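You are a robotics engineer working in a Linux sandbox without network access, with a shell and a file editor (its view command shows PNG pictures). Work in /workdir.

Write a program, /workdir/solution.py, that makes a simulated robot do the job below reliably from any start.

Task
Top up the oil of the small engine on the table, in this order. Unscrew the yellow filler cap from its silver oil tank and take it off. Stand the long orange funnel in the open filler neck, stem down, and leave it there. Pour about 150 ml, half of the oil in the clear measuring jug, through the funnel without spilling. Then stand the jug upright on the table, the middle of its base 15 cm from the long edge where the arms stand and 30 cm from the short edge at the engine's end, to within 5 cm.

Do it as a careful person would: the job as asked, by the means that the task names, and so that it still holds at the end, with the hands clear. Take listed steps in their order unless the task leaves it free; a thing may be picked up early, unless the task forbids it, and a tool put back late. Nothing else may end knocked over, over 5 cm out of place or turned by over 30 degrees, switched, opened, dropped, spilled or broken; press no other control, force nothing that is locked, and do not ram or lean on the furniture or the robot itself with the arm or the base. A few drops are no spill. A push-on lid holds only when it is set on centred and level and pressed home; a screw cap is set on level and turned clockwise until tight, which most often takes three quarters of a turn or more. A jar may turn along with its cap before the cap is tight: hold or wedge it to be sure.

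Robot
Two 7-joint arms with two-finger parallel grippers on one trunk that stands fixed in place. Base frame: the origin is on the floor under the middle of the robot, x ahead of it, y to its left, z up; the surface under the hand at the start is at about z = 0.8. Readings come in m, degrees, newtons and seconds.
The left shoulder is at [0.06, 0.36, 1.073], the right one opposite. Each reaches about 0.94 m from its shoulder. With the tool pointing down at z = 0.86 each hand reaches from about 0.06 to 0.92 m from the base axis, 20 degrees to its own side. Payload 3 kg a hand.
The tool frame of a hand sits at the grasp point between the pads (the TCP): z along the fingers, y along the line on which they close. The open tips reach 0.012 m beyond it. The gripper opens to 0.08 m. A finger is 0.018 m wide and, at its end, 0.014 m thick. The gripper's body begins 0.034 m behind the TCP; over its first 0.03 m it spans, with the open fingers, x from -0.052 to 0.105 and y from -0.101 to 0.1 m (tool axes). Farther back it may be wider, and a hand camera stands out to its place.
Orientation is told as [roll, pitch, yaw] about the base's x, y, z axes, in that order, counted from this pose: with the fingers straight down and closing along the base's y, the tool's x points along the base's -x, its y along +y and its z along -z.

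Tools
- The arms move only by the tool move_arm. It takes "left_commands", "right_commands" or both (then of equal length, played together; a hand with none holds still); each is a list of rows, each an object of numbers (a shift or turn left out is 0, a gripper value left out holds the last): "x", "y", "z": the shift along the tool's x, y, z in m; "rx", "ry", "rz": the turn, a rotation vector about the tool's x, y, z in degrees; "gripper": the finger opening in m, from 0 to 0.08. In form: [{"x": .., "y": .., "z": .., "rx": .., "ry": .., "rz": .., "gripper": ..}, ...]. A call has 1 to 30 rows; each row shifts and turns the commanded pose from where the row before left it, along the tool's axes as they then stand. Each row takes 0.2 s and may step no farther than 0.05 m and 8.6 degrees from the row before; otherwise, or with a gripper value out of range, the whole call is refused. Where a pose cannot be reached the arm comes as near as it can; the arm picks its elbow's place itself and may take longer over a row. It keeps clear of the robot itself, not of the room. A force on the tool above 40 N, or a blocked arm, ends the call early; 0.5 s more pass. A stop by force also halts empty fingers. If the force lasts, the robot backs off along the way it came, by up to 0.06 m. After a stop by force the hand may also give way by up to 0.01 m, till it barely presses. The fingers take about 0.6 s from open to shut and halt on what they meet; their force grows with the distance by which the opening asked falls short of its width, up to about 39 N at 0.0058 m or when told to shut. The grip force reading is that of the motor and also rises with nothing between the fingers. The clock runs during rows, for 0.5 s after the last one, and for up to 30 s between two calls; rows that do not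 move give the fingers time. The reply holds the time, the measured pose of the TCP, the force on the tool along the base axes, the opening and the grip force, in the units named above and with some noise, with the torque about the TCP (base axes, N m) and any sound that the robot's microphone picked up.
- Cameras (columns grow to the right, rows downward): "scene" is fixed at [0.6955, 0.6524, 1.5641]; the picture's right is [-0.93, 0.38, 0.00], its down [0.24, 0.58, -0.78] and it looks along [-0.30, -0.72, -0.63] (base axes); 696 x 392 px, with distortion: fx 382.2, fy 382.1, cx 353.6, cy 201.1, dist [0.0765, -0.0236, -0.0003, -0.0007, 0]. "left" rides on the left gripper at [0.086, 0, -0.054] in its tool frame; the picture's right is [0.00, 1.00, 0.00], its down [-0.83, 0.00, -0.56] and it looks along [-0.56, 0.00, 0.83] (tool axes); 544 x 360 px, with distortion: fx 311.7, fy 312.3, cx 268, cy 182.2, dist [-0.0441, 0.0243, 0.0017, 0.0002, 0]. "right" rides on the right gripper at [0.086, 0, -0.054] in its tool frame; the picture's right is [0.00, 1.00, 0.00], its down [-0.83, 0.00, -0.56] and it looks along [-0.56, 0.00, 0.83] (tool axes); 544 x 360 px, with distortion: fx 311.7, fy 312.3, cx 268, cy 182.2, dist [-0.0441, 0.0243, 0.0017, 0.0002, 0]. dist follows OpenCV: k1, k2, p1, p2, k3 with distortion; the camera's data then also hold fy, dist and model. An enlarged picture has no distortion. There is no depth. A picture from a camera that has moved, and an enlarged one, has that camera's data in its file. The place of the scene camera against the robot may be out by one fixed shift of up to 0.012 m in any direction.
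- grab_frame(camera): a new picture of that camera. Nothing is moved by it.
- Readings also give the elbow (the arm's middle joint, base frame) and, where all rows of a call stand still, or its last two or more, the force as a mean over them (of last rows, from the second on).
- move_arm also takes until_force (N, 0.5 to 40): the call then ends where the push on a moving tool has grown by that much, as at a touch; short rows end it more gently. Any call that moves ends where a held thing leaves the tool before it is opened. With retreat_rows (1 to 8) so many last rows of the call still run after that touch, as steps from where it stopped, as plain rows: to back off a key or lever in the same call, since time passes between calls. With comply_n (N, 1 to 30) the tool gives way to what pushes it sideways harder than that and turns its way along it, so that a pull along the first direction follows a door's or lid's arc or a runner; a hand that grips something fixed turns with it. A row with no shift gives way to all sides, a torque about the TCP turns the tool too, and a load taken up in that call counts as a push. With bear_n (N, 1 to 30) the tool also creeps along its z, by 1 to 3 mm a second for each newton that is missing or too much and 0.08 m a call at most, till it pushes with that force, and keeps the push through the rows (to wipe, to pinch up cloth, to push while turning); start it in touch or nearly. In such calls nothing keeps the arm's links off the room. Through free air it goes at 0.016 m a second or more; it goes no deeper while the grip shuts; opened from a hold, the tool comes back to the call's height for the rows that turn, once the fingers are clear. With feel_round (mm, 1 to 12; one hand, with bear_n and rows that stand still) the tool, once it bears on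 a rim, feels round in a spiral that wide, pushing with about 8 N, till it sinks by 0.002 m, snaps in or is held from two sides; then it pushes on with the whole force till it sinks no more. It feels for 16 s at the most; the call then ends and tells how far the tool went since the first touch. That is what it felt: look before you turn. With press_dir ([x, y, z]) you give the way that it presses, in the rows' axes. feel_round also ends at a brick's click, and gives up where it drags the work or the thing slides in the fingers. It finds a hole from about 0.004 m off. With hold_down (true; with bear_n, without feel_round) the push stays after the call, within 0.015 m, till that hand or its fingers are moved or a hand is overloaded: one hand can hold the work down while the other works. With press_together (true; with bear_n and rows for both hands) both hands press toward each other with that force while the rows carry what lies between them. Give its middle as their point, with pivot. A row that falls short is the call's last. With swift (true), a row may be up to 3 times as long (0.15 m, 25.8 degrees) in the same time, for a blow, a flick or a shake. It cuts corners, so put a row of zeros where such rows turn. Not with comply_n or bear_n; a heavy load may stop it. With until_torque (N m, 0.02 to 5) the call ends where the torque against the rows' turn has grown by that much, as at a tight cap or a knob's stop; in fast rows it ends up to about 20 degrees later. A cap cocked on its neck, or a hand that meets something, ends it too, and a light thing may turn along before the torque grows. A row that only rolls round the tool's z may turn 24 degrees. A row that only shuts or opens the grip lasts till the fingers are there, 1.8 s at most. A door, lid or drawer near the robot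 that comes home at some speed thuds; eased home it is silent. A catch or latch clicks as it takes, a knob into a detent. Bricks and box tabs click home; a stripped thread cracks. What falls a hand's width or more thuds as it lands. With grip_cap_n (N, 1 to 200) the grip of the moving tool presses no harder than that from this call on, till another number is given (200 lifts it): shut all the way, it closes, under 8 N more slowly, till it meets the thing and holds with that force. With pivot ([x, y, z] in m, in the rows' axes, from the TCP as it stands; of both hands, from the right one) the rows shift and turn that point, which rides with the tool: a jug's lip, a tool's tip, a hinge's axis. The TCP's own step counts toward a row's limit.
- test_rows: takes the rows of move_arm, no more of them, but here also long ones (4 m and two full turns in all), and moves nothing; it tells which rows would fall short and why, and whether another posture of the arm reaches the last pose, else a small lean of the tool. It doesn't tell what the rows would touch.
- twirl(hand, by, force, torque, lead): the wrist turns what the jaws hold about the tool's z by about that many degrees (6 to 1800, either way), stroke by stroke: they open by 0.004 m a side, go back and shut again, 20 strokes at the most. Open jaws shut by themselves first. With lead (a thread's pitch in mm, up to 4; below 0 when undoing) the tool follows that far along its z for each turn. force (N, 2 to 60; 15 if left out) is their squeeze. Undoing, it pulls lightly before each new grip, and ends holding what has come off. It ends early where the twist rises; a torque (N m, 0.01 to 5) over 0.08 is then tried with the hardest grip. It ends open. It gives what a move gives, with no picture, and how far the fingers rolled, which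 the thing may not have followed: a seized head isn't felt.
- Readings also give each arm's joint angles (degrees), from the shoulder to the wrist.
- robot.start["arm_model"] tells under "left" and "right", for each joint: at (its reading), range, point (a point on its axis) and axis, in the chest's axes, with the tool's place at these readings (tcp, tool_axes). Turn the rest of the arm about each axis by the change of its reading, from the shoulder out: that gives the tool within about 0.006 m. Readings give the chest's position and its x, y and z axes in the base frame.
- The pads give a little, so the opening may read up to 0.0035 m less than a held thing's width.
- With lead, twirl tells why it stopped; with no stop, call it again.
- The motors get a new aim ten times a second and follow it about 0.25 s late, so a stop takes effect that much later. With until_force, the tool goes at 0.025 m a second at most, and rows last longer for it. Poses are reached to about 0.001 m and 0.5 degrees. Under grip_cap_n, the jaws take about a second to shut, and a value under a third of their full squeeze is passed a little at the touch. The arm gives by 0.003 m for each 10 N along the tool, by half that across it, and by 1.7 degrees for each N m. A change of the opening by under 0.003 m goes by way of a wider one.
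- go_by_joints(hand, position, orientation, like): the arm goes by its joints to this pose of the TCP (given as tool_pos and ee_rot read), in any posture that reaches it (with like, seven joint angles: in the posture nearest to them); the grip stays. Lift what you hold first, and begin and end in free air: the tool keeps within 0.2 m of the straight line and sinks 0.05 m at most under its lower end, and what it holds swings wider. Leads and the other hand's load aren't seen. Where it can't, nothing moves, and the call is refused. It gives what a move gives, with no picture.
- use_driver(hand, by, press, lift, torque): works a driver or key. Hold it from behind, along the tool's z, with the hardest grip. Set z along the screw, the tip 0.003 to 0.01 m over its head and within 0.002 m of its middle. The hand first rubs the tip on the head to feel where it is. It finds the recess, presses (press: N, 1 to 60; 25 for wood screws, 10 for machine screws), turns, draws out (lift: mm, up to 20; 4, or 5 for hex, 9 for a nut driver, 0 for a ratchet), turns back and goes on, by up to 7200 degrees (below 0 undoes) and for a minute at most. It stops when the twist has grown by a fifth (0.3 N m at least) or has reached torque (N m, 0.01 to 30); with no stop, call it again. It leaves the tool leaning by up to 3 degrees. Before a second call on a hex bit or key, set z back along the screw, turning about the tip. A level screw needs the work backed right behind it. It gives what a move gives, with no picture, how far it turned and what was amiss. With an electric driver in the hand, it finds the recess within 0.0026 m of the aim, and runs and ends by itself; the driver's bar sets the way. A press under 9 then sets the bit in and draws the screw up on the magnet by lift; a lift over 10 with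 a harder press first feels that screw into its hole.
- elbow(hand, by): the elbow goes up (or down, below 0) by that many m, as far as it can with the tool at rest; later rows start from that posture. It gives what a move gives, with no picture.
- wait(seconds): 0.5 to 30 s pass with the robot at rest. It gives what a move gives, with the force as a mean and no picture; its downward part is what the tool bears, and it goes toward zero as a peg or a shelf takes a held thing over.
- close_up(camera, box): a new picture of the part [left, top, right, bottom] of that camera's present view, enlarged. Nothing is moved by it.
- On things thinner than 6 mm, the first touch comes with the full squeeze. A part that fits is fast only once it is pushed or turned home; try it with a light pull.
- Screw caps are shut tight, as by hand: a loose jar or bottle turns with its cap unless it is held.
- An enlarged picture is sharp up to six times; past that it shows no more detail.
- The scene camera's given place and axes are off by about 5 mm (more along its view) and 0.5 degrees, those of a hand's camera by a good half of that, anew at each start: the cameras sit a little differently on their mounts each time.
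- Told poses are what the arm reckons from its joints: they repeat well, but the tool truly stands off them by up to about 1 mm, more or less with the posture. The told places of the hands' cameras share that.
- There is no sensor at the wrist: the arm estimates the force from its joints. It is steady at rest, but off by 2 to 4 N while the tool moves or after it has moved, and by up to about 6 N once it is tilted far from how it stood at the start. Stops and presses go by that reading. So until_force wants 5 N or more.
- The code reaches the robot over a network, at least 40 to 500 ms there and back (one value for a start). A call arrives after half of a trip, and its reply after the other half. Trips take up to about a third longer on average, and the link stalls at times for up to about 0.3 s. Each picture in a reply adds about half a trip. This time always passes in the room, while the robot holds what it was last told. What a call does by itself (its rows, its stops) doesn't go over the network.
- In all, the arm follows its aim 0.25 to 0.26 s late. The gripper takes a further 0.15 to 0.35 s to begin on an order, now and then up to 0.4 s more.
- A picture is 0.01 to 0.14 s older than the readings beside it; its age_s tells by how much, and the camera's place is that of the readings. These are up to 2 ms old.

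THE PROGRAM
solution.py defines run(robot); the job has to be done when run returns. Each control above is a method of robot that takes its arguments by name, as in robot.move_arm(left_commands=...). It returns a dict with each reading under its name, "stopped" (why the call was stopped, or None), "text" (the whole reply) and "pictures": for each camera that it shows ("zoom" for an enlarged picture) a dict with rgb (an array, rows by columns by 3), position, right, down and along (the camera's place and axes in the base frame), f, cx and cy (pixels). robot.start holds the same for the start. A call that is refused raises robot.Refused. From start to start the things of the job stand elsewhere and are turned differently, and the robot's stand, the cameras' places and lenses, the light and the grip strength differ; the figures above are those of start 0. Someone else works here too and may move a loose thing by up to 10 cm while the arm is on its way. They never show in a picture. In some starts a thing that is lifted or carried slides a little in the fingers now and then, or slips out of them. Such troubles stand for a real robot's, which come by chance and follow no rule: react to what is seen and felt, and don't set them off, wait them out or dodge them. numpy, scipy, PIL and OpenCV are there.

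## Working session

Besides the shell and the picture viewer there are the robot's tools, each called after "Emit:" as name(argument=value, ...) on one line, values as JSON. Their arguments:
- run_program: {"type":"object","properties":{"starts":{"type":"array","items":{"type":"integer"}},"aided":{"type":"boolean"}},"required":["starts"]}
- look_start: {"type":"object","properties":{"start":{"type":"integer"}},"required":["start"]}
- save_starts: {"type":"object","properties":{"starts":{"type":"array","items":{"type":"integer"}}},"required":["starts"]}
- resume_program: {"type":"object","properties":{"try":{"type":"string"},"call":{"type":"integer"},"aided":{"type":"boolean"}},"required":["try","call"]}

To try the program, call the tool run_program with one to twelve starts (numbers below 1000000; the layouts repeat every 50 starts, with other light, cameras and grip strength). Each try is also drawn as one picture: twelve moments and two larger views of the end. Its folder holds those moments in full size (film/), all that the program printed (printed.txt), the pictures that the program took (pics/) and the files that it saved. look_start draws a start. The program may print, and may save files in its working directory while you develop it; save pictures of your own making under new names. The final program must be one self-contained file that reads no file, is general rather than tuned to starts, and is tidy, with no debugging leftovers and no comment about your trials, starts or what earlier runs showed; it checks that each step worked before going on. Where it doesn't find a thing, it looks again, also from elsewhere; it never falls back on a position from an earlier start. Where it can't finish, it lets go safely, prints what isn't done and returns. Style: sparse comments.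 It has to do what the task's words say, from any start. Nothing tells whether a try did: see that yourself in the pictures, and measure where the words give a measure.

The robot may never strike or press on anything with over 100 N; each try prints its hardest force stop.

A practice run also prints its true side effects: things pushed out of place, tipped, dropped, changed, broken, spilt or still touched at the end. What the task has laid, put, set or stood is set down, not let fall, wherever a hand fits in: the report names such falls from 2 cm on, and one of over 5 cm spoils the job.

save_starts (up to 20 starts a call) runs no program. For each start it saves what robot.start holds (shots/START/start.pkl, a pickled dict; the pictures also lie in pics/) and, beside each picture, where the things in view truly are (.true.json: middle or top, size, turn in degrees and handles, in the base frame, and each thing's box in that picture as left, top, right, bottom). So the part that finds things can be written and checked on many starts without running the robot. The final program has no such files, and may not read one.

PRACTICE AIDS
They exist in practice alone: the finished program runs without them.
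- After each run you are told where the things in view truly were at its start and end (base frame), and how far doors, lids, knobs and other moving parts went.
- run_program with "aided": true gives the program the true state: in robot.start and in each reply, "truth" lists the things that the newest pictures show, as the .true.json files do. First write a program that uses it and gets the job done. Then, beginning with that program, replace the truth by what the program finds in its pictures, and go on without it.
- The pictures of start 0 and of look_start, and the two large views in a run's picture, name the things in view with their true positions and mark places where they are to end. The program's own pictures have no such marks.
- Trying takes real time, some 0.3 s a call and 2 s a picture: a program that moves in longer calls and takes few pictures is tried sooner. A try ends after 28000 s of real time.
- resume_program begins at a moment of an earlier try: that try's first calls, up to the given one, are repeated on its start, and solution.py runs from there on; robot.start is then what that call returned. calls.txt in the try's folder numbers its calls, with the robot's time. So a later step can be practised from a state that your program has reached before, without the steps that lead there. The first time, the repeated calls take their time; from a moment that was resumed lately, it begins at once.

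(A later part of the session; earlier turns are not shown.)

```bash
cd /workdir; cat src/c_view.py src/d_things.py
```

```text
# ---------------------------------------------------------------- pictures

class View:
    def __init__(self, picture):
        self.rgb = np.asarray(picture['rgb'])
        self.eye = np.array(picture['position'], float)
        self.pose = pose(self.eye, np.column_stack([picture['right'], picture['down'], picture['along']]))
        self.f = np.array([picture['f'], picture.get('fy') or picture['f']])
        self.centre = np.array([picture['cx'], picture['cy']])
        self.dist = np.zeros(5) if picture.get('dist') is None else np.array(picture['dist'], float)

    def project(self, points):
        local = (np.asarray(points) - self.eye) @ self.pose[:3, :3]
        depth = np.maximum(local[..., 2], 1e-4)
        x, y = np.clip(local[..., 0] / depth, -1.6, 1.6), np.clip(local[..., 1] / depth, -1.6, 1.6)
        k1, k2, p1, p2, k3 = self.dist
        r = x * x + y * y
        gain = 1 + r * (k1 + r * (k2 + r * k3))
        bent = [x * gain + 2 * p1 * x * y + p2 * (r + 2 * x * x), y * gain + p1 * (r + 2 * y * y) + 2 * p2 * x * y]
        return np.stack(bent, -1) * self.f + self.centre

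    def rays(self, pixels):
        flat = (np.asarray(pixels, float).reshape(-1, 1, 2) - self.centre) / self.f
        flat = cv2.undistortPoints(flat, np.eye(3), self.dist)[:, 0]
        return unit(np.c_[flat, np.ones(len(flat))] @ self.pose[:3, :3].T)

    def on_level(self, pixels, z):
        rays = self.rays(pixels)
        return self.eye + rays * ((z - self.eye[2]) / np.minimum(rays[:, 2], -1e-3))[:, None]

    def shows(self, points, margin=2):
        pixels = self.project(points)
        return ((pixels >= margin) & (pixels <= np.array(self.rgb.shape[1::-1]) - 1 - margin)).all(-1)

    def sample(self, image, points):
        pixels = self.project(points)
        return map_coordinates(image, [pixels[..., 1], pixels[..., 0]], float, order=1, mode='nearest')

    def rectify(self, image, grid):
        pixels = self.project(grid).astype(np.float32)
        return cv2.remap(image, pixels[..., 0], pixels[..., 1], cv2.INTER_LINEAR)

    def coloured(self, hue, saturation, value):
        h, s, v = cv2.split(cv2.cvtColor(cv2.GaussianBlur(self.rgb.astype(np.float32) / 255, (0, 0), 0.7),
                                         cv2.COLOR_RGB2HSV))
        return ((h > hue[0]) & (h < hue[1]) & (s > saturation) & (v > value)).astype(np.uint8)

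    def cloth(self):
        return self.coloured((205, 255), 0.3, 0.03)


def level_grid(view, z, cell):
    """Points of the level z under the view, rows along x and columns along y."""
    h, w = view.rgb.shape[:2]
    corners = view.on_level([(0, 0), (w, 0), (0, h), (w, h)], z)
    low, high = np.maximum(corners.min(0), [0.05, -0.95, z]), np.minimum(corners.max(0), [1.15, 0.95, z])
    xs, ys = (np.arange(low[i], max(high[i], low[i] + 0.2), cell) for i in (0, 1))
    return np.stack(np.meshgrid(xs, ys, [z], indexing='ij'), -1)[:, :, 0]


def disc(radius):
    n = math.ceil(radius)
    return (np.hypot(*np.mgrid[-n:n + 1, -n:n + 1]) <= radius).astype(np.float32)


def peaks(score, count, spacing):
    score = score.copy()
    for _ in range(count):
        i, j = np.unravel_index(score.argmax(), score.shape)
        yield i, j, score[i, j]
        score[max(0, i - spacing):i + spacing, max(0, j - spacing):j + spacing] = score.min()


def filled(mask):
    contours, _ = cv2.findContours(cv2.morphologyEx(mask, cv2.MORPH_CLOSE, np.ones((3, 3))),
                                   cv2.RETR_EXTERNAL, cv2.CHAIN_APPROX_SIMPLE)
    return cv2.drawContours(np.zeros_like(mask), contours, -1, 1, cv2.FILLED)


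def settle(misses, limits, scales):
    """Robust Gauss-Newton from zero. misses(x) gives residuals and their weights; x is held to its limits."""
    x = np.zeros(len(limits))
    for scale in scales:
        miss, weight = misses(x)
        slopes = np.array([(misses(x + 0.05 * d)[0] - miss) / 0.05 for d in np.eye(len(x))]).T
        weight = weight / (scale ** 2 + miss ** 2)
        x = x - np.linalg.solve(slopes.T @ (slopes * weight[:, None]) + np.diag(1 / limits ** 2),
                                slopes.T @ (weight * miss) + x / limits ** 2)
    return x


def straight_edge(points):
    """Most of the points lie on the line second = a + b * first; gives a, b and their number."""
    random = np.random.default_rng(0)
    best = np.zeros(len(points), bool)
    for _ in range(150 if len(points) > 30 else 0):
        p, q = points[random.choice(len(points), 2, replace=False)]
        if abs(q[0] - p[0]) > 0.05 and abs(q[1] - p[1]) < 0.6 * abs(q[0] - p[0]):
            near = np.abs(p[1] + (points[:, 0] - p[0]) * (q[1] - p[1]) / (q[0] - p[0]) - points[:, 1]) < 0.003
            best = near if near.sum() > best.sum() else best
    if best.sum() < 30:
        return 0.0, 0.0, 0
    b, a = np.polyfit(*points[best].T, 1)
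    return a, b, best.sum()


def find_corner(view):
    """The table's corner between the arms' long edge and the right end: x across the table, y along it."""
    grid = level_grid(view, TABLE, 0.002)
    mask = cv2.morphologyEx(view.rectify(view.cloth(), grid), cv2.MORPH_OPEN, np.ones((3, 3)))
    count, labels, stats, _ = cv2.connectedComponentsWithStats(mask)
    if count < 2:
        return None
    table = labels == 1 + stats[1:, cv2.CC_STAT_AREA].argmax()
    near = grid[table.argmax(0), np.arange(table.shape[1])][table.any(0)]
    end = grid[np.arange(len(table)), table.argmax(1)][table.any(1)]
    x0, slope, long_run = straight_edge(near[view.shows(near, 8)][:, [1, 0]])
    y0, end_slope, short_run = straight_edge(end[view.shows(end, 8)][:, :2])
    if long_run < 100 or short_run < 50 or abs(slope + end_slope) > 0.07:
        return None
    y = (y0 + end_slope * x0) / (1 - end_slope * slope)
    return pose([x0 + slope * y, y, TABLE], turn(UP, -math.degrees(math.atan(slope))))


class Turned:
    """A plain-coloured thing that is round about the z of its pose; found by its outline."""

    def __init__(self, profile, colour, rings):
        stations, radii = np.array(profile).T
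        self.colour, self.length = colour, stations[-1]
        self.s = np.linspace(0, self.length, rings + 2)
        self.r = np.interp(self.s, stations, radii)
        self.slope = np.gradient(self.r, self.s)

    def mask(self, view):
        """Its colour, with the edge put half way up the step in red less blue."""
        rough, small, large = filled(view.coloured(*self.colour)), np.ones((3, 3)), np.ones((7, 7))
        warmth = cv2.GaussianBlur(view.rgb[..., 0].astype(np.float32) - view.rgb[..., 2], (0, 0), 0.7)
        inside = 2 * warmth > cv2.dilate(warmth, large) + cv2.erode(warmth, large)
        return filled(cv2.erode(rough, small, iterations=3) | cv2.dilate(rough, small) & inside)

    def outline(self, T, eye):
        """Points of the outline as seen from eye, and which of them count."""
        axis = T[:3, 2]
        centres = T[:3, 3] + self.s[:, None] * axis
        along = (centres - eye) @ axis
        away = centres[0] - eye - along[0] * axis
        u, v = unit(away), np.cross(axis, unit(away))
        grazing = np.arccos(np.clip((self.slope * along - self.r) / np.linalg.norm(away), -1, 1))
        points = [centres + self.r[:, None] * (np.cos(grazing)[:, None] * u + side * np.sin(grazing)[:, None] * v)
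                  for side in (1, -1)]
        counts = [np.sin(grazing) > 0.05] * 2
        for i, outward in ((0, -1), (-1, 1)):
            angles = np.linspace(-1, 1, 4 + int(self.r[i] / 0.003))[1:-1]
            angles = angles * grazing[i] if outward * along[i] < 0 else math.pi + angles * (math.pi - grazing[i])
            points.append(centres[i] + self.r[i] * (np.cos(angles)[:, None] * u + np.sin(angles)[:, None] * v))
            counts.append(np.ones(len(angles), bool))
        return np.vstack(points), np.concatenate(counts)

    def fit(self, views, T, slack, lean, anchor=0.0, above=0.0):
        """Fits the pose, held near T: the point at anchor within slack (m) along each axis of the base,
        the turns about its x and y within lean (degrees). Gives also the share of the outline that matches;
        only what is higher than above counts."""
        fields = []
        for view in views:
            mask = self.mask(view)
            fields.append(cv2.GaussianBlur(cv2.distanceTransform(1 - mask, cv2.DIST_L2, 5) - 0.5 * (1 - mask)
                                           - cv2.distanceTransform(mask, cv2.DIST_L2, 5) + 0.5 * mask, (0, 0), 0.8))

        def placed(x):
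            R = T[:3, :3] @ Rotation.from_rotvec([x[3], x[4], 0], degrees=True).as_matrix()
            return pose(T[:3, 3] + x[:3] / 1000 + anchor * (T[:3, 2] - R[:, 2]), R)

        def measure(x):
            P, out = placed(x), []
            for view, field in zip(views, fields):
                points, counts = self.outline(P, view.eye)
                pixel = 1000 * np.linalg.norm(points - view.eye, axis=1) / view.f[0]
                counts &= view.shows(points) & (points[:, 2] > above)
                out.append((view.sample(field, points) * pixel + x[5], counts, pixel))
            return out

        def misses(x):
            miss, seen, _ = map(np.concatenate, zip(*measure(x)))
            return miss, 0.3 * seen

        x = settle(misses, np.r_[1000 * np.array(slack), lean, 0.7], (8, 8, 5, 5, 3, 3, 2, 2, 1, 1, 1, 1))
        return placed(x), min((seen & (np.abs(miss) < 1.2 + pixel)).sum() / max(seen.sum(), 0.5 * len(seen))
                              for miss, seen, pixel in measure(x))


CAP_HIGH = 0.018
CAP_SEAT = TABLE + 0.212
CAP = Turned([(0, 0.0192), (CAP_HIGH, 0.0192)], ((25, 68), 0.55, 0.2), 3)
LOOSE_CAP = Turned([(0, 0.0192), (CAP_HIGH, 0.0192)], ((20, 68), 0.45, 0.06), 3)
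FUNNEL = Turned([(0, 0.0055), (0.143, 0.0155), (0.215, 0.0335), (0.229, 0.039)], ((9, 43), 0.55, 0.17), 28)


def find_caps(view, z):
    """Middles of the undersides of all that looks like the cap standing at the level z, best first."""
    cell = 0.002
    grid = level_grid(view, z + CAP_HIGH / 2, cell)
    mask = view.rectify(CAP.mask(view).astype(np.float32), grid)
    inner, outer = disc(0.016 / cell), disc(0.034 / cell)
    outer -= np.pad(disc(0.026 / cell), (len(outer) - len(disc(0.026 / cell))) // 2)
    score = cv2.filter2D(mask, -1, inner / inner.sum()) - cv2.filter2D(mask, -1, outer / outer.sum())
    found = [CAP.fit([view], pose(at_height(grid[i, j], z)), (0.05, 0.05, 1e-4), (0.05, 0.05))
             for i, j, value in peaks(score, 3, 15) if value > 0.55]
    return [T[:3, 3] for T, share in sorted(found, key=lambda f: -f[1]) if share > 0.7]


def yellow_spots(view):
    """Middles of the yellow patches of the cap's size that have cloth round them."""
    grid, cloth = level_grid(view, TABLE + 0.014, 0.002), view.cloth()
    _, labels, stats, _ = cv2.connectedComponentsWithStats(view.rectify(CAP.mask(view), grid))
    spots = [at_height(grid[labels == i].mean(0), TABLE) for i in np.flatnonzero(np.abs(stats[:, cv2.CC_STAT_AREA] - 370) < 250)]
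    return [p for p in spots if view.sample(cloth, p + 0.04 * az(np.arange(0, 360, 10))).mean() > 0.55]


def fit_loose_cap(view, spot):
    """The cap at that spot, flat (either way up) or on its edge; wants a near or enlarged picture."""
    guesses = [(pose(spot), 0.05)] + [(pose(spot + 0.0192 * UP - CAP_HIGH / 2 * az(heading), axes(az(heading), UP)), 25)
                                      for heading in (-60, -15, 30, 75)]
    fits = [LOOSE_CAP.fit([view], guess, (0.02, 0.02, 1e-4), (swivel, 0.05), CAP_HIGH / 2) for guess, swivel in guesses]
    T, share = max(fits, key=lambda fit: fit[1] + 0.1 * fit[0][2, 2])
    return T if share > 0.8 else None


def lettering(view, middle):
    """How much of the flat cap's upper face is thin dark strokes; only its top has them."""
    xs = np.arange(-0.018, 0.018, 0.0002)
    grid = at_height(middle, TABLE + CAP_HIGH) + xs[:, None, None] * X + xs[None, :, None] * Y
    red = view.rectify(view.rgb[..., 0], grid)
    strokes = red < 0.55 * cv2.morphologyEx(red, cv2.MORPH_CLOSE, disc(10).astype(np.uint8))
    return strokes[np.hypot(*np.meshgrid(xs, xs)) < 0.011].mean()


def lying_funnel(tip, heading):
    """Its pose on the table: z from the tip to the mouth, x upward."""
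    return pose(at_height(tip, TABLE + 0.0055), axes(az(heading) + 0.149 * UP, UP))


def orange_patches(view):
    """The larger orange patches, as points of the level where a lying funnel would be."""
    grid = level_grid(view, TABLE + 0.022, 0.002)
    count, labels, stats, _ = cv2.connectedComponentsWithStats(view.rectify(FUNNEL.mask(view), grid))
    areas = stats[1:, cv2.CC_STAT_AREA]
    return [grid[labels == 1 + i] for i in np.argsort(-areas)[:3] if areas[i] > 450]


def find_lying_funnel(view):
    best, best_share = None, 0.7
    for patch in orange_patches(view):
        middle = patch.mean(0)
        direction = np.linalg.svd(patch - middle, full_matrices=False)[2][0]
        for d in (direction, -direction):
            s = (patch - middle) @ d
            for start in {round(s.min(), 2), round(s.max() - FUNNEL.length - 0.01, 2)}:
                T, share = FUNNEL.fit([view], lying_funnel(middle + start * d, azimuth(d)), (0.05, 0.05, 5e-4), (20, 0.3))
                if share > best_share:
                    best, best_share = T, share
        if best is not None:
            break
    return best


# The jug's pose: the middle of its base, z up its axis, x toward its handle.
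JUG_HIGH = 0.144
RIM_ANGLES = np.arange(0, 360, 4.0)
RIM = az(RIM_ANGLES) * (0.0587 + 0.0114 * np.exp(-0.5 * ((RIM_ANGLES - 180) / 12.6) ** 2))[:, None] + JUG_HIGH * UP
RIM_OUT = unit(np.cross(np.roll(RIM, -1, 0) - np.roll(RIM, 1, 0), UP))
RIM_OFFSETS = np.linspace(-0.004, 0.004, 21)
LIP = np.array([-0.071, 0, JUG_HIGH])


def standing_jug(p, heading):
    return pose(at_height(p, TABLE), turn(UP, heading))


def brightness(view):
    return np.log(cv2.GaussianBlur(view.rgb[..., :2].min(2).astype(np.float32), (0, 0), 0.6) + 15)


def rim_contrast(view, light, T):
    """For each point of the rim: how far a bright line stands out at each of the RIM_OFFSETS from it."""
    offsets = np.linspace(-0.008, 0.008, 41)
    across = view.sample(light, apply(T, RIM[:, None] + RIM_OUT[:, None] * offsets[:, None]))
    contrast = across[:, 10:-10] - np.maximum(across[:, :-20], across[:, 20:])
    return np.clip(contrast, 0, None) * view.shows(apply(T, RIM))[:, None]


def find_jug(view):
    """The standing jug, by the bright line of its rim."""
    cell, light = 0.0015, brightness(view)
    grid = level_grid(view, TABLE + JUG_HIGH, cell)
    flat = cv2.GaussianBlur(view.rectify(light, grid), (0, 0), 0.7)
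    ridges = np.minimum(cv2.morphologyEx(flat, cv2.MORPH_TOPHAT, disc(3).astype(np.uint8)), 0.3) * view.shows(grid)
    ring = disc(0.0605 / cell)
    ring -= np.pad(disc(0.057 / cell), (len(ring) - len(disc(0.057 / cell))) // 2)
    score = cv2.filter2D(ridges.astype(np.float32), -1, ring / ring.sum(), borderType=cv2.BORDER_CONSTANT)
    moves = np.c_[RIM_OUT[:, :2], np.cross(RIM, RIM_OUT)[:, 2], (RIM * RIM_OUT).sum(1)]
    spout = np.abs(RIM_ANGLES - 180) < 18

    def fitted(T, part):
        for _ in range(4):
            strength = rim_contrast(view, light, T)
            miss = RIM_OFFSETS[strength.argmax(1)]
            weight = np.minimum(strength.max(1), 0.2) * part / (1 + (miss / 0.003) ** 2)
            dx, dy, spin, scale = np.linalg.lstsq(moves * weight[:, None], miss * weight, rcond=1e-3)[0]
            T = T @ pose([dx, dy, 0], turn(UP, np.clip(math.degrees(spin), -6, 6)))
            T = moved(T, np.clip(scale, -0.02, 0.02) * (view.eye - apply(T, JUG_HIGH * UP)))
        return T

    def spout_evidence(T):
        bulging, plain = (np.minimum(rim_contrast(view, light, P)[:, 4:-4].max(1), 0.4)
                          for P in (T, T @ pose(R=turn(UP, 180))))
        return (bulging - 0.6 * np.roll(plain, len(RIM) // 2))[spout].mean()

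    best, best_share = None, 0.7
    for i, j, _ in peaks(score, 3, 20):
        middle = fitted(standing_jug(grid[i, j], 0), np.abs(RIM_ANGLES - 180) > 35)[:3, 3]
        T = fitted(max((pose(middle, turn(UP, a)) for a in range(0, 360, 6)), key=spout_evidence), 1)
        share = (rim_contrast(view, light, T)[:, 4:-4].max(1) > 0.08).mean()
        if share > best_share and abs(T[2, 3] - TABLE) < 0.022 and spout_evidence(T) > 0.11:
            best, best_share = pose(at_height(T[:3, 3], TABLE), T[:3, :3]), share
    return best


def read_gauge(view, tube):
    """Height of the oil in the sight glass that stands near tube."""
    across = unit(np.cross(UP, tube - view.eye))
    us, zs = np.arange(-0.016, 0.016, 0.0002), TABLE + np.arange(0.072, 0.124, 0.0001)
    grid = at_height(tube, 0) + us[None, :, None] * across + zs[:, None, None] * UP
    red, green, blue = cv2.split(cv2.GaussianBlur(view.rectify(view.rgb.astype(np.float32), grid), (0, 0), 1.5))
    amber = (np.minimum(green, red) - blue) / (red + green + blue + 10)
    foot = np.convolve(amber[:70].mean(0), np.r_[-np.ones(8), np.zeros(9), 0.8 * np.ones(20), np.zeros(9), -np.ones(8)], 'valid')
    middle = foot.argmax() + 27
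    column = amber[:, middle - 5:middle + 5].mean(1)
    full, empty = np.median(column[:70]), np.percentile(column, 10)
    if not view.shows(grid[[0, -1], middle]).all() or full - empty < 0.08:
        return None
    low = np.convolve(column < (full + empty) / 2, np.ones(15), 'valid') == 15
    return zs[low.argmax()] if low.any() else None




class Floor:
    """Where a view shows the bare cloth; what the thing itself hides counts as bare."""
    CELL = 0.004
    HAND = np.array([[x, y, -0.034] for x in (-0.03, 0, 0.03) for y in np.linspace(-0.1, 0.1, 11)]
                    + [[0.086, y, -0.04] for y in (-0.02, 0, 0.02)])

    def __init__(self, view, thing=None):
        bare = cv2.morphologyEx(view.cloth(), cv2.MORPH_CLOSE, np.ones((3, 3)))
        if thing and thing.pose is not None:
            for centre, radius in zip(apply(thing.pose, thing.balls[:, :3]), thing.balls[:, 3]):
                pixels = radius * view.f[0] / max((centre - view.eye) @ view.pose[:3, 2], 0.1)
                cv2.circle(bare, tuple(map(int, view.project(centre))), int(pixels) + 3, 1, cv2.FILLED)
        grid = level_grid(view, TABLE, self.CELL)
        bare = np.pad(view.rectify(bare, grid) & view.shows(grid), 1)
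        self.origin = grid[0, 0, :2] - self.CELL
        self.margins = cv2.distanceTransform(bare, cv2.DIST_L2, 5) * self.CELL

    def margin(self, points):
        return map_coordinates(self.margins, ((points[:, :2] - self.origin) / self.CELL).T, order=1)

    def crowding(self, T):
        """How much of the hand at T would be low over something."""
        points = apply(T, self.HAND)
        return (np.maximum(0, TABLE + 0.08 - points[:, 2]) * (self.margin(points) < 0.005)).sum()


# ---------------------------------------------------------------- the loose things

class Thing:
    """pose is where it was last seen; grasps, balls and box are in its own frame."""
    pose = floor = None
    spare_grasps = []  # good only for moving it about

    def __init__(self, room):
        self.room = room

    def is_at(self, T):
        self.pose = T
        if T is None:
            self.room.drop(self.name)
        else:
            self.room.put(self.name, T, *self.box)

    def handier(self, shoulder):
        """Round which point, how far from it and with which headings to seek a handier place."""
        p = self.pose[:3, 3]
        return p + 0.1 * unit(at_height(shoulder - p, 0)), 0.12, azimuth(self.pose[:3, 2]) + np.array([0, -25, 25])

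    @staticmethod
    def leanings(grasp):
        """How it may be tilted as it leaves the table, each with its cost."""
        return [(0, pose())]

    def gripped(self, arm):
        """Tells whether the hand has shut on it as planned."""
        return True

    def follow(self):
        """Takes note of a slide in the fingers; tells whether it is still held well."""
        return True


class Cap(Thing):
    name, opening, widths, stand_off = 'cap', 0.058, (0.033, 0.043), 0.1
    balls = np.array([[0, 0, 0.009, 0.022]])
    box = [0, 0, 0], [0, 0, 0], 0.022
    grasps = [pose([0, 0, 0.016], turn(UP, yaw) @ TOOL_DOWN) for yaw in (0, 30, -30, 60, -60, 90, -90)]
    on_edge = inverted = False

    @staticmethod
    def resting(p, heading):
        return pose(at_height(p, TABLE), turn(UP, heading))

    def find(self, view):
        """Only near where it is thought to be."""
        near = [p for p in yellow_spots(view) if self.pose is not None and apart(p, self.pose[:3, 3]) < 0.05]
        return fit_loose_cap(view, near[0]) if near else None


class Funnel(Thing):
    name, opening, widths, stand_off = 'funnel', 0.048, (0.025, 0.035), 0.16
    balls = np.array([[0, 0, s, r + 0.005] for s, r in zip(FUNNEL.s[1::2], FUNNEL.r[1::2])])
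    box = [0, 0, 0.03], [0, 0, 0.21], 0.04
    grasps = [backed(pose([0, 0, 0.13], turn(UP, roll) @ axes(-X, -UP)), 0.003) for roll in (20, 0, -20)]
    resting = staticmethod(lying_funnel)
    find = staticmethod(find_lying_funnel)


GRIP_ANGLE = 34


def wall_grasp(round_by=0.0, up_mm=0.0, twist=0.0):
    """One finger inside and one outside the jug's wall, beside the handle; or as it is after a slide."""
    pinch = pose([0.0557, 0, 0.114], turn(Y, 3.4) @ axes(-UP, Y))
    return pose(R=turn(UP, GRIP_ANGLE + round_by)) @ backed(pinch, up_mm / 1000) @ pose(R=turn(Y, twist))


class Scale:
    """The jug's printed scale as the holding hand's camera sees it; tells how the jug slides in the fingers."""

    def __init__(self, arm):
        self.arm, self.slide = arm, np.zeros(3)
        angles, heights = (a.ravel() for a in np.meshgrid(np.arange(60, 130, 1.2), np.arange(0.03, 0.136, 0.0015)))
        self.points = az(angles) * (0.0502 + 0.0594 * heights)[:, None] + heights[:, None] * UP
        self.first = self.ink(arm.view())
        ink = self.sample(self.first, [self.slide])[0]
        self.middle = (angles * ink).sum() / (ink.sum() + 1e-6)

    @staticmethod
    def ink(view):
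        return np.clip(cv2.morphologyEx(brightness(view), cv2.MORPH_BLACKHAT, disc(7).astype(np.uint8)) - 0.2, 0, 0.4)

    def sample(self, image, slides):
        lens = self.arm.lens
        to_lens = lens.pose @ inv(self.arm.mount)
        points = np.array([apply(to_lens @ inv(wall_grasp(*slide)), self.points) for slide in slides])
        return lens.sample(image, points)

    def follow(self):
        now = self.ink(self.arm.view())
        slides = np.array(list(itertools.product(range(-9, 10, 3), range(-3, 43, 3), range(-15, 16, 3))))
        nearby = np.array(list(itertools.product(range(-2, 3), repeat=3)))
        for blur, finer in ((6, 1.2), (3, 0.4), (1.5, 0)):
            wanted = self.sample(cv2.GaussianBlur(self.first, (0, 0), blur), [np.zeros(3)])[0]
            seen = self.sample(cv2.GaussianBlur(now, (0, 0), blur), slides)
            match = unit(seen - seen.mean(1, keepdims=True) + 1e-9) @ unit(wanted - wanted.mean() + 1e-9)
            slide = slides[match.argmax()]
            slides = slide + finer * nearby
        if match.max() > 0.45 and np.abs(slide - self.slide).max() > 0.7:
            self.slide, self.arm.held = slide, inv(wall_grasp(*slide))
        return match.max() > 0.45 and np.abs(slide).max() < 12


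class Jug(Thing):
    name, opening, widths, stand_off = 'jug', 0.035, (0.0012, 0.007), 0.13
    balls = np.array([[0, 0, 0.03, 0.058], [0, 0, 0.075, 0.062], [0, 0, 0.125, 0.072],
                      [0.085, 0, 0.06, 0.025], [0.085, 0, 0.11, 0.025]])
    box = [0, 0, 0], [0.03, 0, 0.085], 0.08
    grasps = [wall_grasp()]
    spare_grasps = [wall_grasp(side - GRIP_ANGLE) for side in (120, -45, -120)]
    resting = staticmethod(standing_jug)
    find = staticmethod(find_jug)

    def handier(self, shoulder):
        middle, heading = self.pose[:3, 3], azimuth(self.pose[:3, 0])
        wish = middle - max(0, middle[1] - shoulder[1] - 0.5) * Y
        return wish, 0.12, sorted(range(-45, 181, 45), key=lambda h: abs(wrap(h - heading)))

    @staticmethod
    def leanings(grasp):
        """Leaning onto the outer finger, its own weight wedges it between the pads."""
        side = azimuth(grasp[:3, 3])
        edge = pose(0.05 * az(side))
        return [(cost, edge @ pose(R=turn(az(side + 90), lean)) @ inv(edge)) for cost, lean in ((0, 22), (2, 12), (4, 0))]

    def gripped(self, arm):
        self.scale = Scale(arm) if np.allclose(arm.held @ self.grasps[0], pose()) else None
        return self.scale is None or abs(self.scale.middle - 90) < 11

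    def follow(self):
        return self.scale is None or self.scale.follow()


def tilted_jug(lip, heading, tilt):
    R = turn(UP, heading) @ turn(Y, -tilt)
    return pose(lip - R @ LIP, R)


def outflow(tilts, onset, poured):
    """Oil (ml) that has left the jug after rows at these tilts, if it starts to run at the tilt onset."""
    for tilt in np.repeat(tilts, 4):
        over = np.clip(tilt - onset, 0, 25)
        poured += 0.05 * 5.19 * (max(0.0, 21.83 * over - 0.426 * over ** 2 - poured) / 30) ** 1.76
    return poured
```

```bash
cd /workdir; sed -n 1,330p src/e_job.py
```

```text
# ---------------------------------------------------------------- the job

NECK_TOP = TABLE + 0.227
FUNNEL_SEAT = TABLE + 0.152
SIGHT_GLASS = np.array([-0.063, 0.0355, -0.12])
ML_PER_M = 10400
WANTED = 150
ONSET = 59.85
EASY, HARD = 4.0, 5.0


class Job:
    def __init__(self, robot):
        state = dict(robot.start)
        self.room = Room()
        self.left, self.right = (Arm(robot, state, self.room, name) for name in ('left', 'right'))
        self.left.other, self.right.other = self.right, self.left
        self.cap, self.funnel, self.jug = Cap(self.room), Funnel(self.room), Jug(self.room)
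        self.neck = self.goal = self.goal_floor = None
        self.posts, self.cap_stands = [], False
        self.poured, self.level_before = 0.0, None

    # Looking about.

    def overviews(self):
        for x, y in ((0, 0), (-0.07, -0.17), (0.04, 0.17)):
            for ahead, target in ((0.38, 0.38), (0.52, 0.75)):
                for arm in (self.right, self.left):
                    eye = np.array([ahead + x, 0.25 * arm.side + y, TABLE + 0.62])
                    sight = [eye], np.array([target + x, eye[1], TABLE]), [X + UP]
                    if arm.look_from(*sight) or arm.other.park() and arm.look_from(*sight):
                        yield arm.view()

    def search(self, find, name):
        for view in self.overviews():
            found = find(view)
            if found is not None:
                return found
        raise Failed(f'the {name} is not to be seen')

    def camera_over(self, target, height):
        """Brings a hand's camera over the target; gives the arm, or None."""
        for arm in (self.right, self.left):
            out = unit(at_height(target - arm.shoulder, 0))
            eyes = [target + height * UP - back * out for back in (0.04, 0.14, 0.24)]
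            if arm.other.park() and arm.look_from(eyes, target, [out + UP]):
                return arm
        return None

    def look_down(self, target, height=0.5):
        arm = self.camera_over(target, height)
        if not arm:
            raise Failed('no camera gets over the place')
        return arm

    def look_at(self, thing):
        """Finds the thing on the table anew, and the floor round it."""
        for height in (0.5, 0.42, 0.56):
            if thing.pose is None:
                thing.is_at(self.search(thing.find, thing.name))
            view = self.look_down(at_height(apply(thing.pose, thing.balls[:, :3]).mean(0), TABLE), height).view()
            thing.is_at(thing.find(view))
            jug = None if thing is self.jug else self.jug.find(view)
            if jug is not None:
                self.jug.is_at(jug)
            if thing.pose is not None:
                thing.floor = Floor(view, thing)
                return
        raise Failed(f'the {thing.name} is not to be seen')

    def survey(self):
        self.room.put('engine', pose(), [0.55, -2, 0], [2, 2, TABLE + 0.4])
        corner, caps = None, []
        for count, view in enumerate(self.overviews(), 1):
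            corner = find_corner(view) if corner is None else corner
            for thing in (self.jug, self.funnel):
                if thing.pose is None:
                    thing.is_at(thing.find(view))
            caps += find_caps(view, CAP_SEAT)
            while count >= 4 and caps and self.neck is None:
                self.neck = self.seated_cap(caps.pop(0))
            if corner is not None and self.neck is not None:
                break
        else:
            raise Failed('the filler cap is not to be seen' if self.neck is None else "the table's corner is not to be seen")
        self.goal = apply(corner, [0.15, 0.3, 0])
        base = pose(at_height(self.neck, TABLE))
        self.room.put('engine', base, [0.07, -0.25, 0], [0.3, 0.12, 0.39])
        self.room.put('tank', base, [-0.1, -0.28, 0], [0.07, 0.08, 0.2])
        self.room.put('neck', base, [0, 0, 0], [0, 0, 0.21], 0.02)
        self.right.park()
        self.posts = [self.take_post(sides) for sides in ((145, 135, 155), (95, 105))]
        self.left.park()

    def seated_cap(self, guess):
        """The middle of the cap's underside if it sits on the neck near guess, by an enlarged picture."""
        T, share = CAP.fit([self.look_down(guess, 0.36).zoom(guess, 0.12)], pose(guess), (0.02, 0.02, 1e-4), (0.05, 0.05))
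        return T[:3, 3] if share > 0.75 and apart(T[:3, 3], guess) < 0.025 else None

    def take_post(self, sides):
        """A pose from which the left camera watches the neck, and where the neck seems to be from there."""
        eyes = [self.neck + reach * az(side) + 0.09 * UP for side in sides for reach in (0.36, 0.3)]
        if self.left.look_from(eyes, self.neck, [UP, -UP]):
            T, share = CAP.fit([self.left.zoom(self.neck, 0.1)], pose(self.neck), (0.008, 0.008, 0.008), (0.05, 0.05))
            if share > 0.7:
                return self.left.aim, T[:3, 3]
        raise Failed('the filler neck cannot be watched')

    def watch(self, post, target, span):
        T, seeming = post
        if gap(self.left.aim, T)[0] > 1e-4 and not self.left.go([T]):
            return None
        view = self.left.zoom(target, span)
        view.eye += self.neck - seeming
        return view

    # Picking up and setting down.

    def places(self, thing, floor, wish, reach, headings):
        """Resting poses near the wish, those nearest and with most room first."""
        steps = np.linspace(-reach, reach, 9)
        found = []
        for dx, dy, heading in itertools.product(steps, steps, headings):
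            T = thing.resting(wish + [dx, dy, 0], heading)
            centres = apply(T, thing.balls[:, :3])
            margin = np.minimum(floor.margin(centres), self.room.distance(centres, ('table', 'clutter', thing.name)))
            if math.hypot(dx, dy) <= reach:
                found.append((math.hypot(dx, dy) + 10 * max(0, 0.02 - (margin - thing.balls[:, 3]).min()), T))
        found.sort(key=lambda f: f[0])
        return [T for cost, T in found if cost < found[0][0] + 0.2]

    @staticmethod
    def plan(arm, thing, T, ways, grasps=None):
        """The easiest grasp of the thing resting at T, with one of the ways on from it: effort, grasp, tool's way."""
        grasps = grasps or thing.grasps
        crowding = [thing.floor.crowding(T @ grasp) for grasp in grasps]
        plans = []
        for grasp in (grasp for grasp, c in zip(grasps, crowding) if c < min(crowding) + 0.03):
            for (cost, lean), onward in itertools.product(thing.leanings(grasp), ways):
                if all(cost < plan[0] for plan in plans):
                    lift = [moved(T @ lean, height * UP) for height in (0.015, 0.1)]
                    way = [backed(T @ grasp, thing.stand_off)] + [P @ grasp for P in (T, *lift, *onward)]
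                    plans.append((cost + arm.effort(way, (*ON_TABLE, thing.name)), grasp, way))
        return min(plans, key=lambda plan: plan[0])

    def take(self, arm, thing, grasp, way):
        """Looks once more from near by, grips the thing and lifts it; tells whether it holds it."""
        arm.open(thing.opening)
        if not (arm.go(way, (*ON_TABLE, thing.name)) and self.still_there(arm, thing)):
            return False
        above, T, *lift = (thing.pose @ grasp @ inv(way[1]) @ P for P in way[:4])
        if not (arm.line(above, backed(T, 0.07), step=0.02) and arm.line(T, until_force=8)
                and arm.shut_on(thing, inv(grasp)) and thing.gripped(arm)):
            arm.open(thing.opening)
            arm.line(backed(arm.aim, thing.stand_off), step=0.02)
            return False
        self.room.drop(thing.name)
        if not arm.line(*lift, step=0.015):
            arm.line(moved(T, 0.1 * UP), step=0.015)
        if not thing.follow():
            self.put_back(arm)
        return arm.thing is not None

    @staticmethod
    def still_there(arm, thing):
        expected = thing.pose
        for farther in (0, 0.06):
            if farther:
                arm.line(backed(arm.aim, farther))
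            thing.is_at(thing.find(arm.view()))
            if thing.pose is not None and (np.array(gap(expected, thing.pose)) < (0.03, 15)).all():
                return True
        return False

    def set_down(self, arm, places, floor):
        """Sets what the hand holds on one of the places; the earlier ones are preferred."""
        thing = arm.thing

        def way(place):
            T = arm.carrying(place)
            height = max(min(0.1, 0.04 + apart(arm.aim[:3, 3], T[:3, 3])), arm.aim[2, 3] - T[2, 3])
            return [moved(T, height * UP), moved(T, 0.04 * UP), T]

        thing.follow()
        costs = []
        for i, T in enumerate(places):
            if i / 20 < min(costs, default=math.inf) + 0.5:
                costs.append(min(50, arm.strain_on(way(T), ON_TABLE)) + 10 * floor.crowding(arm.carrying(T)) + i / 20)
        for tries, i in enumerate(np.argsort(costs)[:4]):
            if tries:
                arm.shift(0.1 * UP, step=0.02)
            if arm.line(*way(places[i])[:2], step=0.025, angle=6):
                thing.follow()
                T = arm.carrying(places[i])
                arm.line(moved(T, 0.022 * UP), step=0.01, angle=3)
                arm.line(moved(T, -0.022 * UP), step=0.0015, until_force=7)
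                if arm.pose()[2, 3] < T[2, 3] + 0.008:
                    break
        thing.is_at(arm.pose() @ arm.held)
        arm.open(thing.opening)
        arm.line(backed(arm.aim, thing.stand_off), step=0.02)

    def put_back(self, arm):
        thing = arm.thing
        arm.other.park()
        if thing is not self.jug:
            self.swing_over(arm, thing.pose)
        self.set_down(arm, [thing.pose], thing.floor)

    @staticmethod
    def swing_over(arm, place):
        T = arm.carrying(place)
        return arm.go([moved(T, 0.2 * UP), T], ON_TABLE)

    def recover(self):
        """After a drop: the hand opens and rises, and the thing counts as lost."""
        for arm in (self.left, self.right):
            if arm.thing:
                print(f'The {arm.thing.name} slipped out of the hand.')
                arm.thing.is_at(None)
                arm.open(0.08)
                clear = backed(arm.aim, 0.08)
                arm.line(clear, moved(clear, max(0, TABLE + 0.3 - clear[2, 3]) * UP), step=0.02)

    def fetch(self, thing, ways):
        """Lifts the thing with the right hand. One that rests awkwardly is first moved."""
        for tries in range(8):
            self.look_at(thing)
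            self.left.park()
            effort, grasp, way = self.plan(self.right, thing, thing.pose, ways)
            if effort > (EASY if tries == 0 else HARD):
                places = self.places(thing, thing.floor, *thing.handier(self.right.shoulder))
                if self.move_aside(thing, places, ways, effort):
                    continue
            self.left.park()
            if effort < math.inf and self.take(self.right, thing, grasp, way):
                return
            if effort == math.inf and thing is self.funnel:
                self.clear_jug_away()
        raise Failed(f'the {thing.name} cannot be picked up')

    def move_aside(self, thing, places, ways, limit):
        """Has either hand move the thing to one of the places where the right one can use it, if that takes less
        effort than limit. Tells whether it tried."""
        self.right.park()
        good = (T for T in places[:40] if self.plan(self.right, thing, T, ways[:2])[0] < EASY - 1)
        good, best = list(itertools.islice(good, 8)), None
        for extra, grasps in ((0, thing.grasps), (2.5, thing.spare_grasps)):
            for i, (T, arm) in enumerate(itertools.product(good, (self.right, self.left))):
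                if grasps and extra + i / 10 < limit:
                    effort, grasp, way = self.plan(arm, thing, thing.pose, [[moved(T, 0.1 * UP), T]], grasps)
                    effort += extra + i / 10 + 10 * thing.floor.crowding(way[-1])
                    if effort < limit:
                        limit, best = effort, (arm, grasp, way, T)
        if best is None:
            return False
        arm, grasp, way, T = best
        if self.take(arm, thing, grasp, way):
            self.set_down(arm, [T], thing.floor)
        return True

    def clear_jug_away(self):
        """Moves the jug off from the lying funnel's tip, if it stands close to it."""
        jug, tip = self.jug, self.funnel.pose[:3, 3]
        self.look_at(jug)
        if apart(jug.pose[:3, 3], tip) < 0.2:
            wish = jug.pose[:3, 3] + 0.14 * unit(at_height(self.goal - tip, 0))
            self.move_aside(jug, self.places(jug, jug.floor, wish, 0.06, (90, 45, 135, 0)), [[]], math.inf)

    # The cap.

    def cap_places(self):
        wish = at_height(self.neck, TABLE) + [-0.14, 0.16, 0]
        floor = Floor(self.look_down(wish).view())
        places = self.places(self.cap, floor, wish, 0.16, (0, 45, -45, 90, -90))
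        return [T for T in places if apart(T[:3, 3], self.goal) > 0.17], floor

    def take_cap_off(self):
        places, floor = self.cap_places()
        for _ in range(4):
            try:
                if self.unscrew():
                    self.right.shift([-0.08, 0.11, 0])
                    self.set_down(self.right, places, floor)
            except Dropped:
                self.recover()
            if self.seated_cap(self.neck) is None:
                self.cap_stands = self.cap.pose is not None or self.right_cap()
                return
        raise Failed('the cap does not come off')

    def mind_cap(self):
        if not (self.cap_stands or self.right_cap()):
            raise Failed('the fallen cap cannot be seen or reached')

    def see_cap(self, likely):
        """Seeks the loose cap, first near the likely place, and sees how it lies; tells whether it is found."""
        cap = self.cap
        cap.is_at(None)
        for overview in itertools.chain([self.look_down(likely).view()], self.overviews()):
            for spot in sorted(yellow_spots(overview), key=lambda p: apart(p, likely)):
                arm = self.camera_over(spot, 0.42)
                if arm:
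                    cap.pose, view = pose(spot), arm.zoom(spot, 0.13)
                    cap.is_at(cap.find(view))
                if cap.pose is not None:
                    cap.on_edge = cap.pose[2, 2] < 0.5
                    cap.inverted = not cap.on_edge and lettering(view, cap.pose[:3, 3]) < 0.05
                    cap.floor = Floor(arm.view(), cap)
                    return True
        return False

    def right_cap(self):
        """Tells whether the fallen cap has come to stand the right way up, out of the jug's way."""
        cap = self.cap
        for _ in range(8):
            if not self.see_cap(at_height(self.neck + [-0.1, 0.16, 0] if cap.pose is None else cap.pose[:3, 3], TABLE)):
                break
            if not (cap.on_edge or cap.inverted) and apart(cap.pose[:3, 3], self.goal) > 0.14:
                return True
            if not (self.tip_cap() if cap.on_edge else self.move_cap()):
                break
        return False

    def tip_cap(self):
        """Nudges the cap off its edge with the shut fingers; tells whether it tried."""
        middle = at_height(apply(self.cap.pose, [0, 0, CAP_HIGH / 2]), TABLE)
        heading, near = azimuth(self.cap.pose[:3, 2]), (*ON_TABLE, 'cap')
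```

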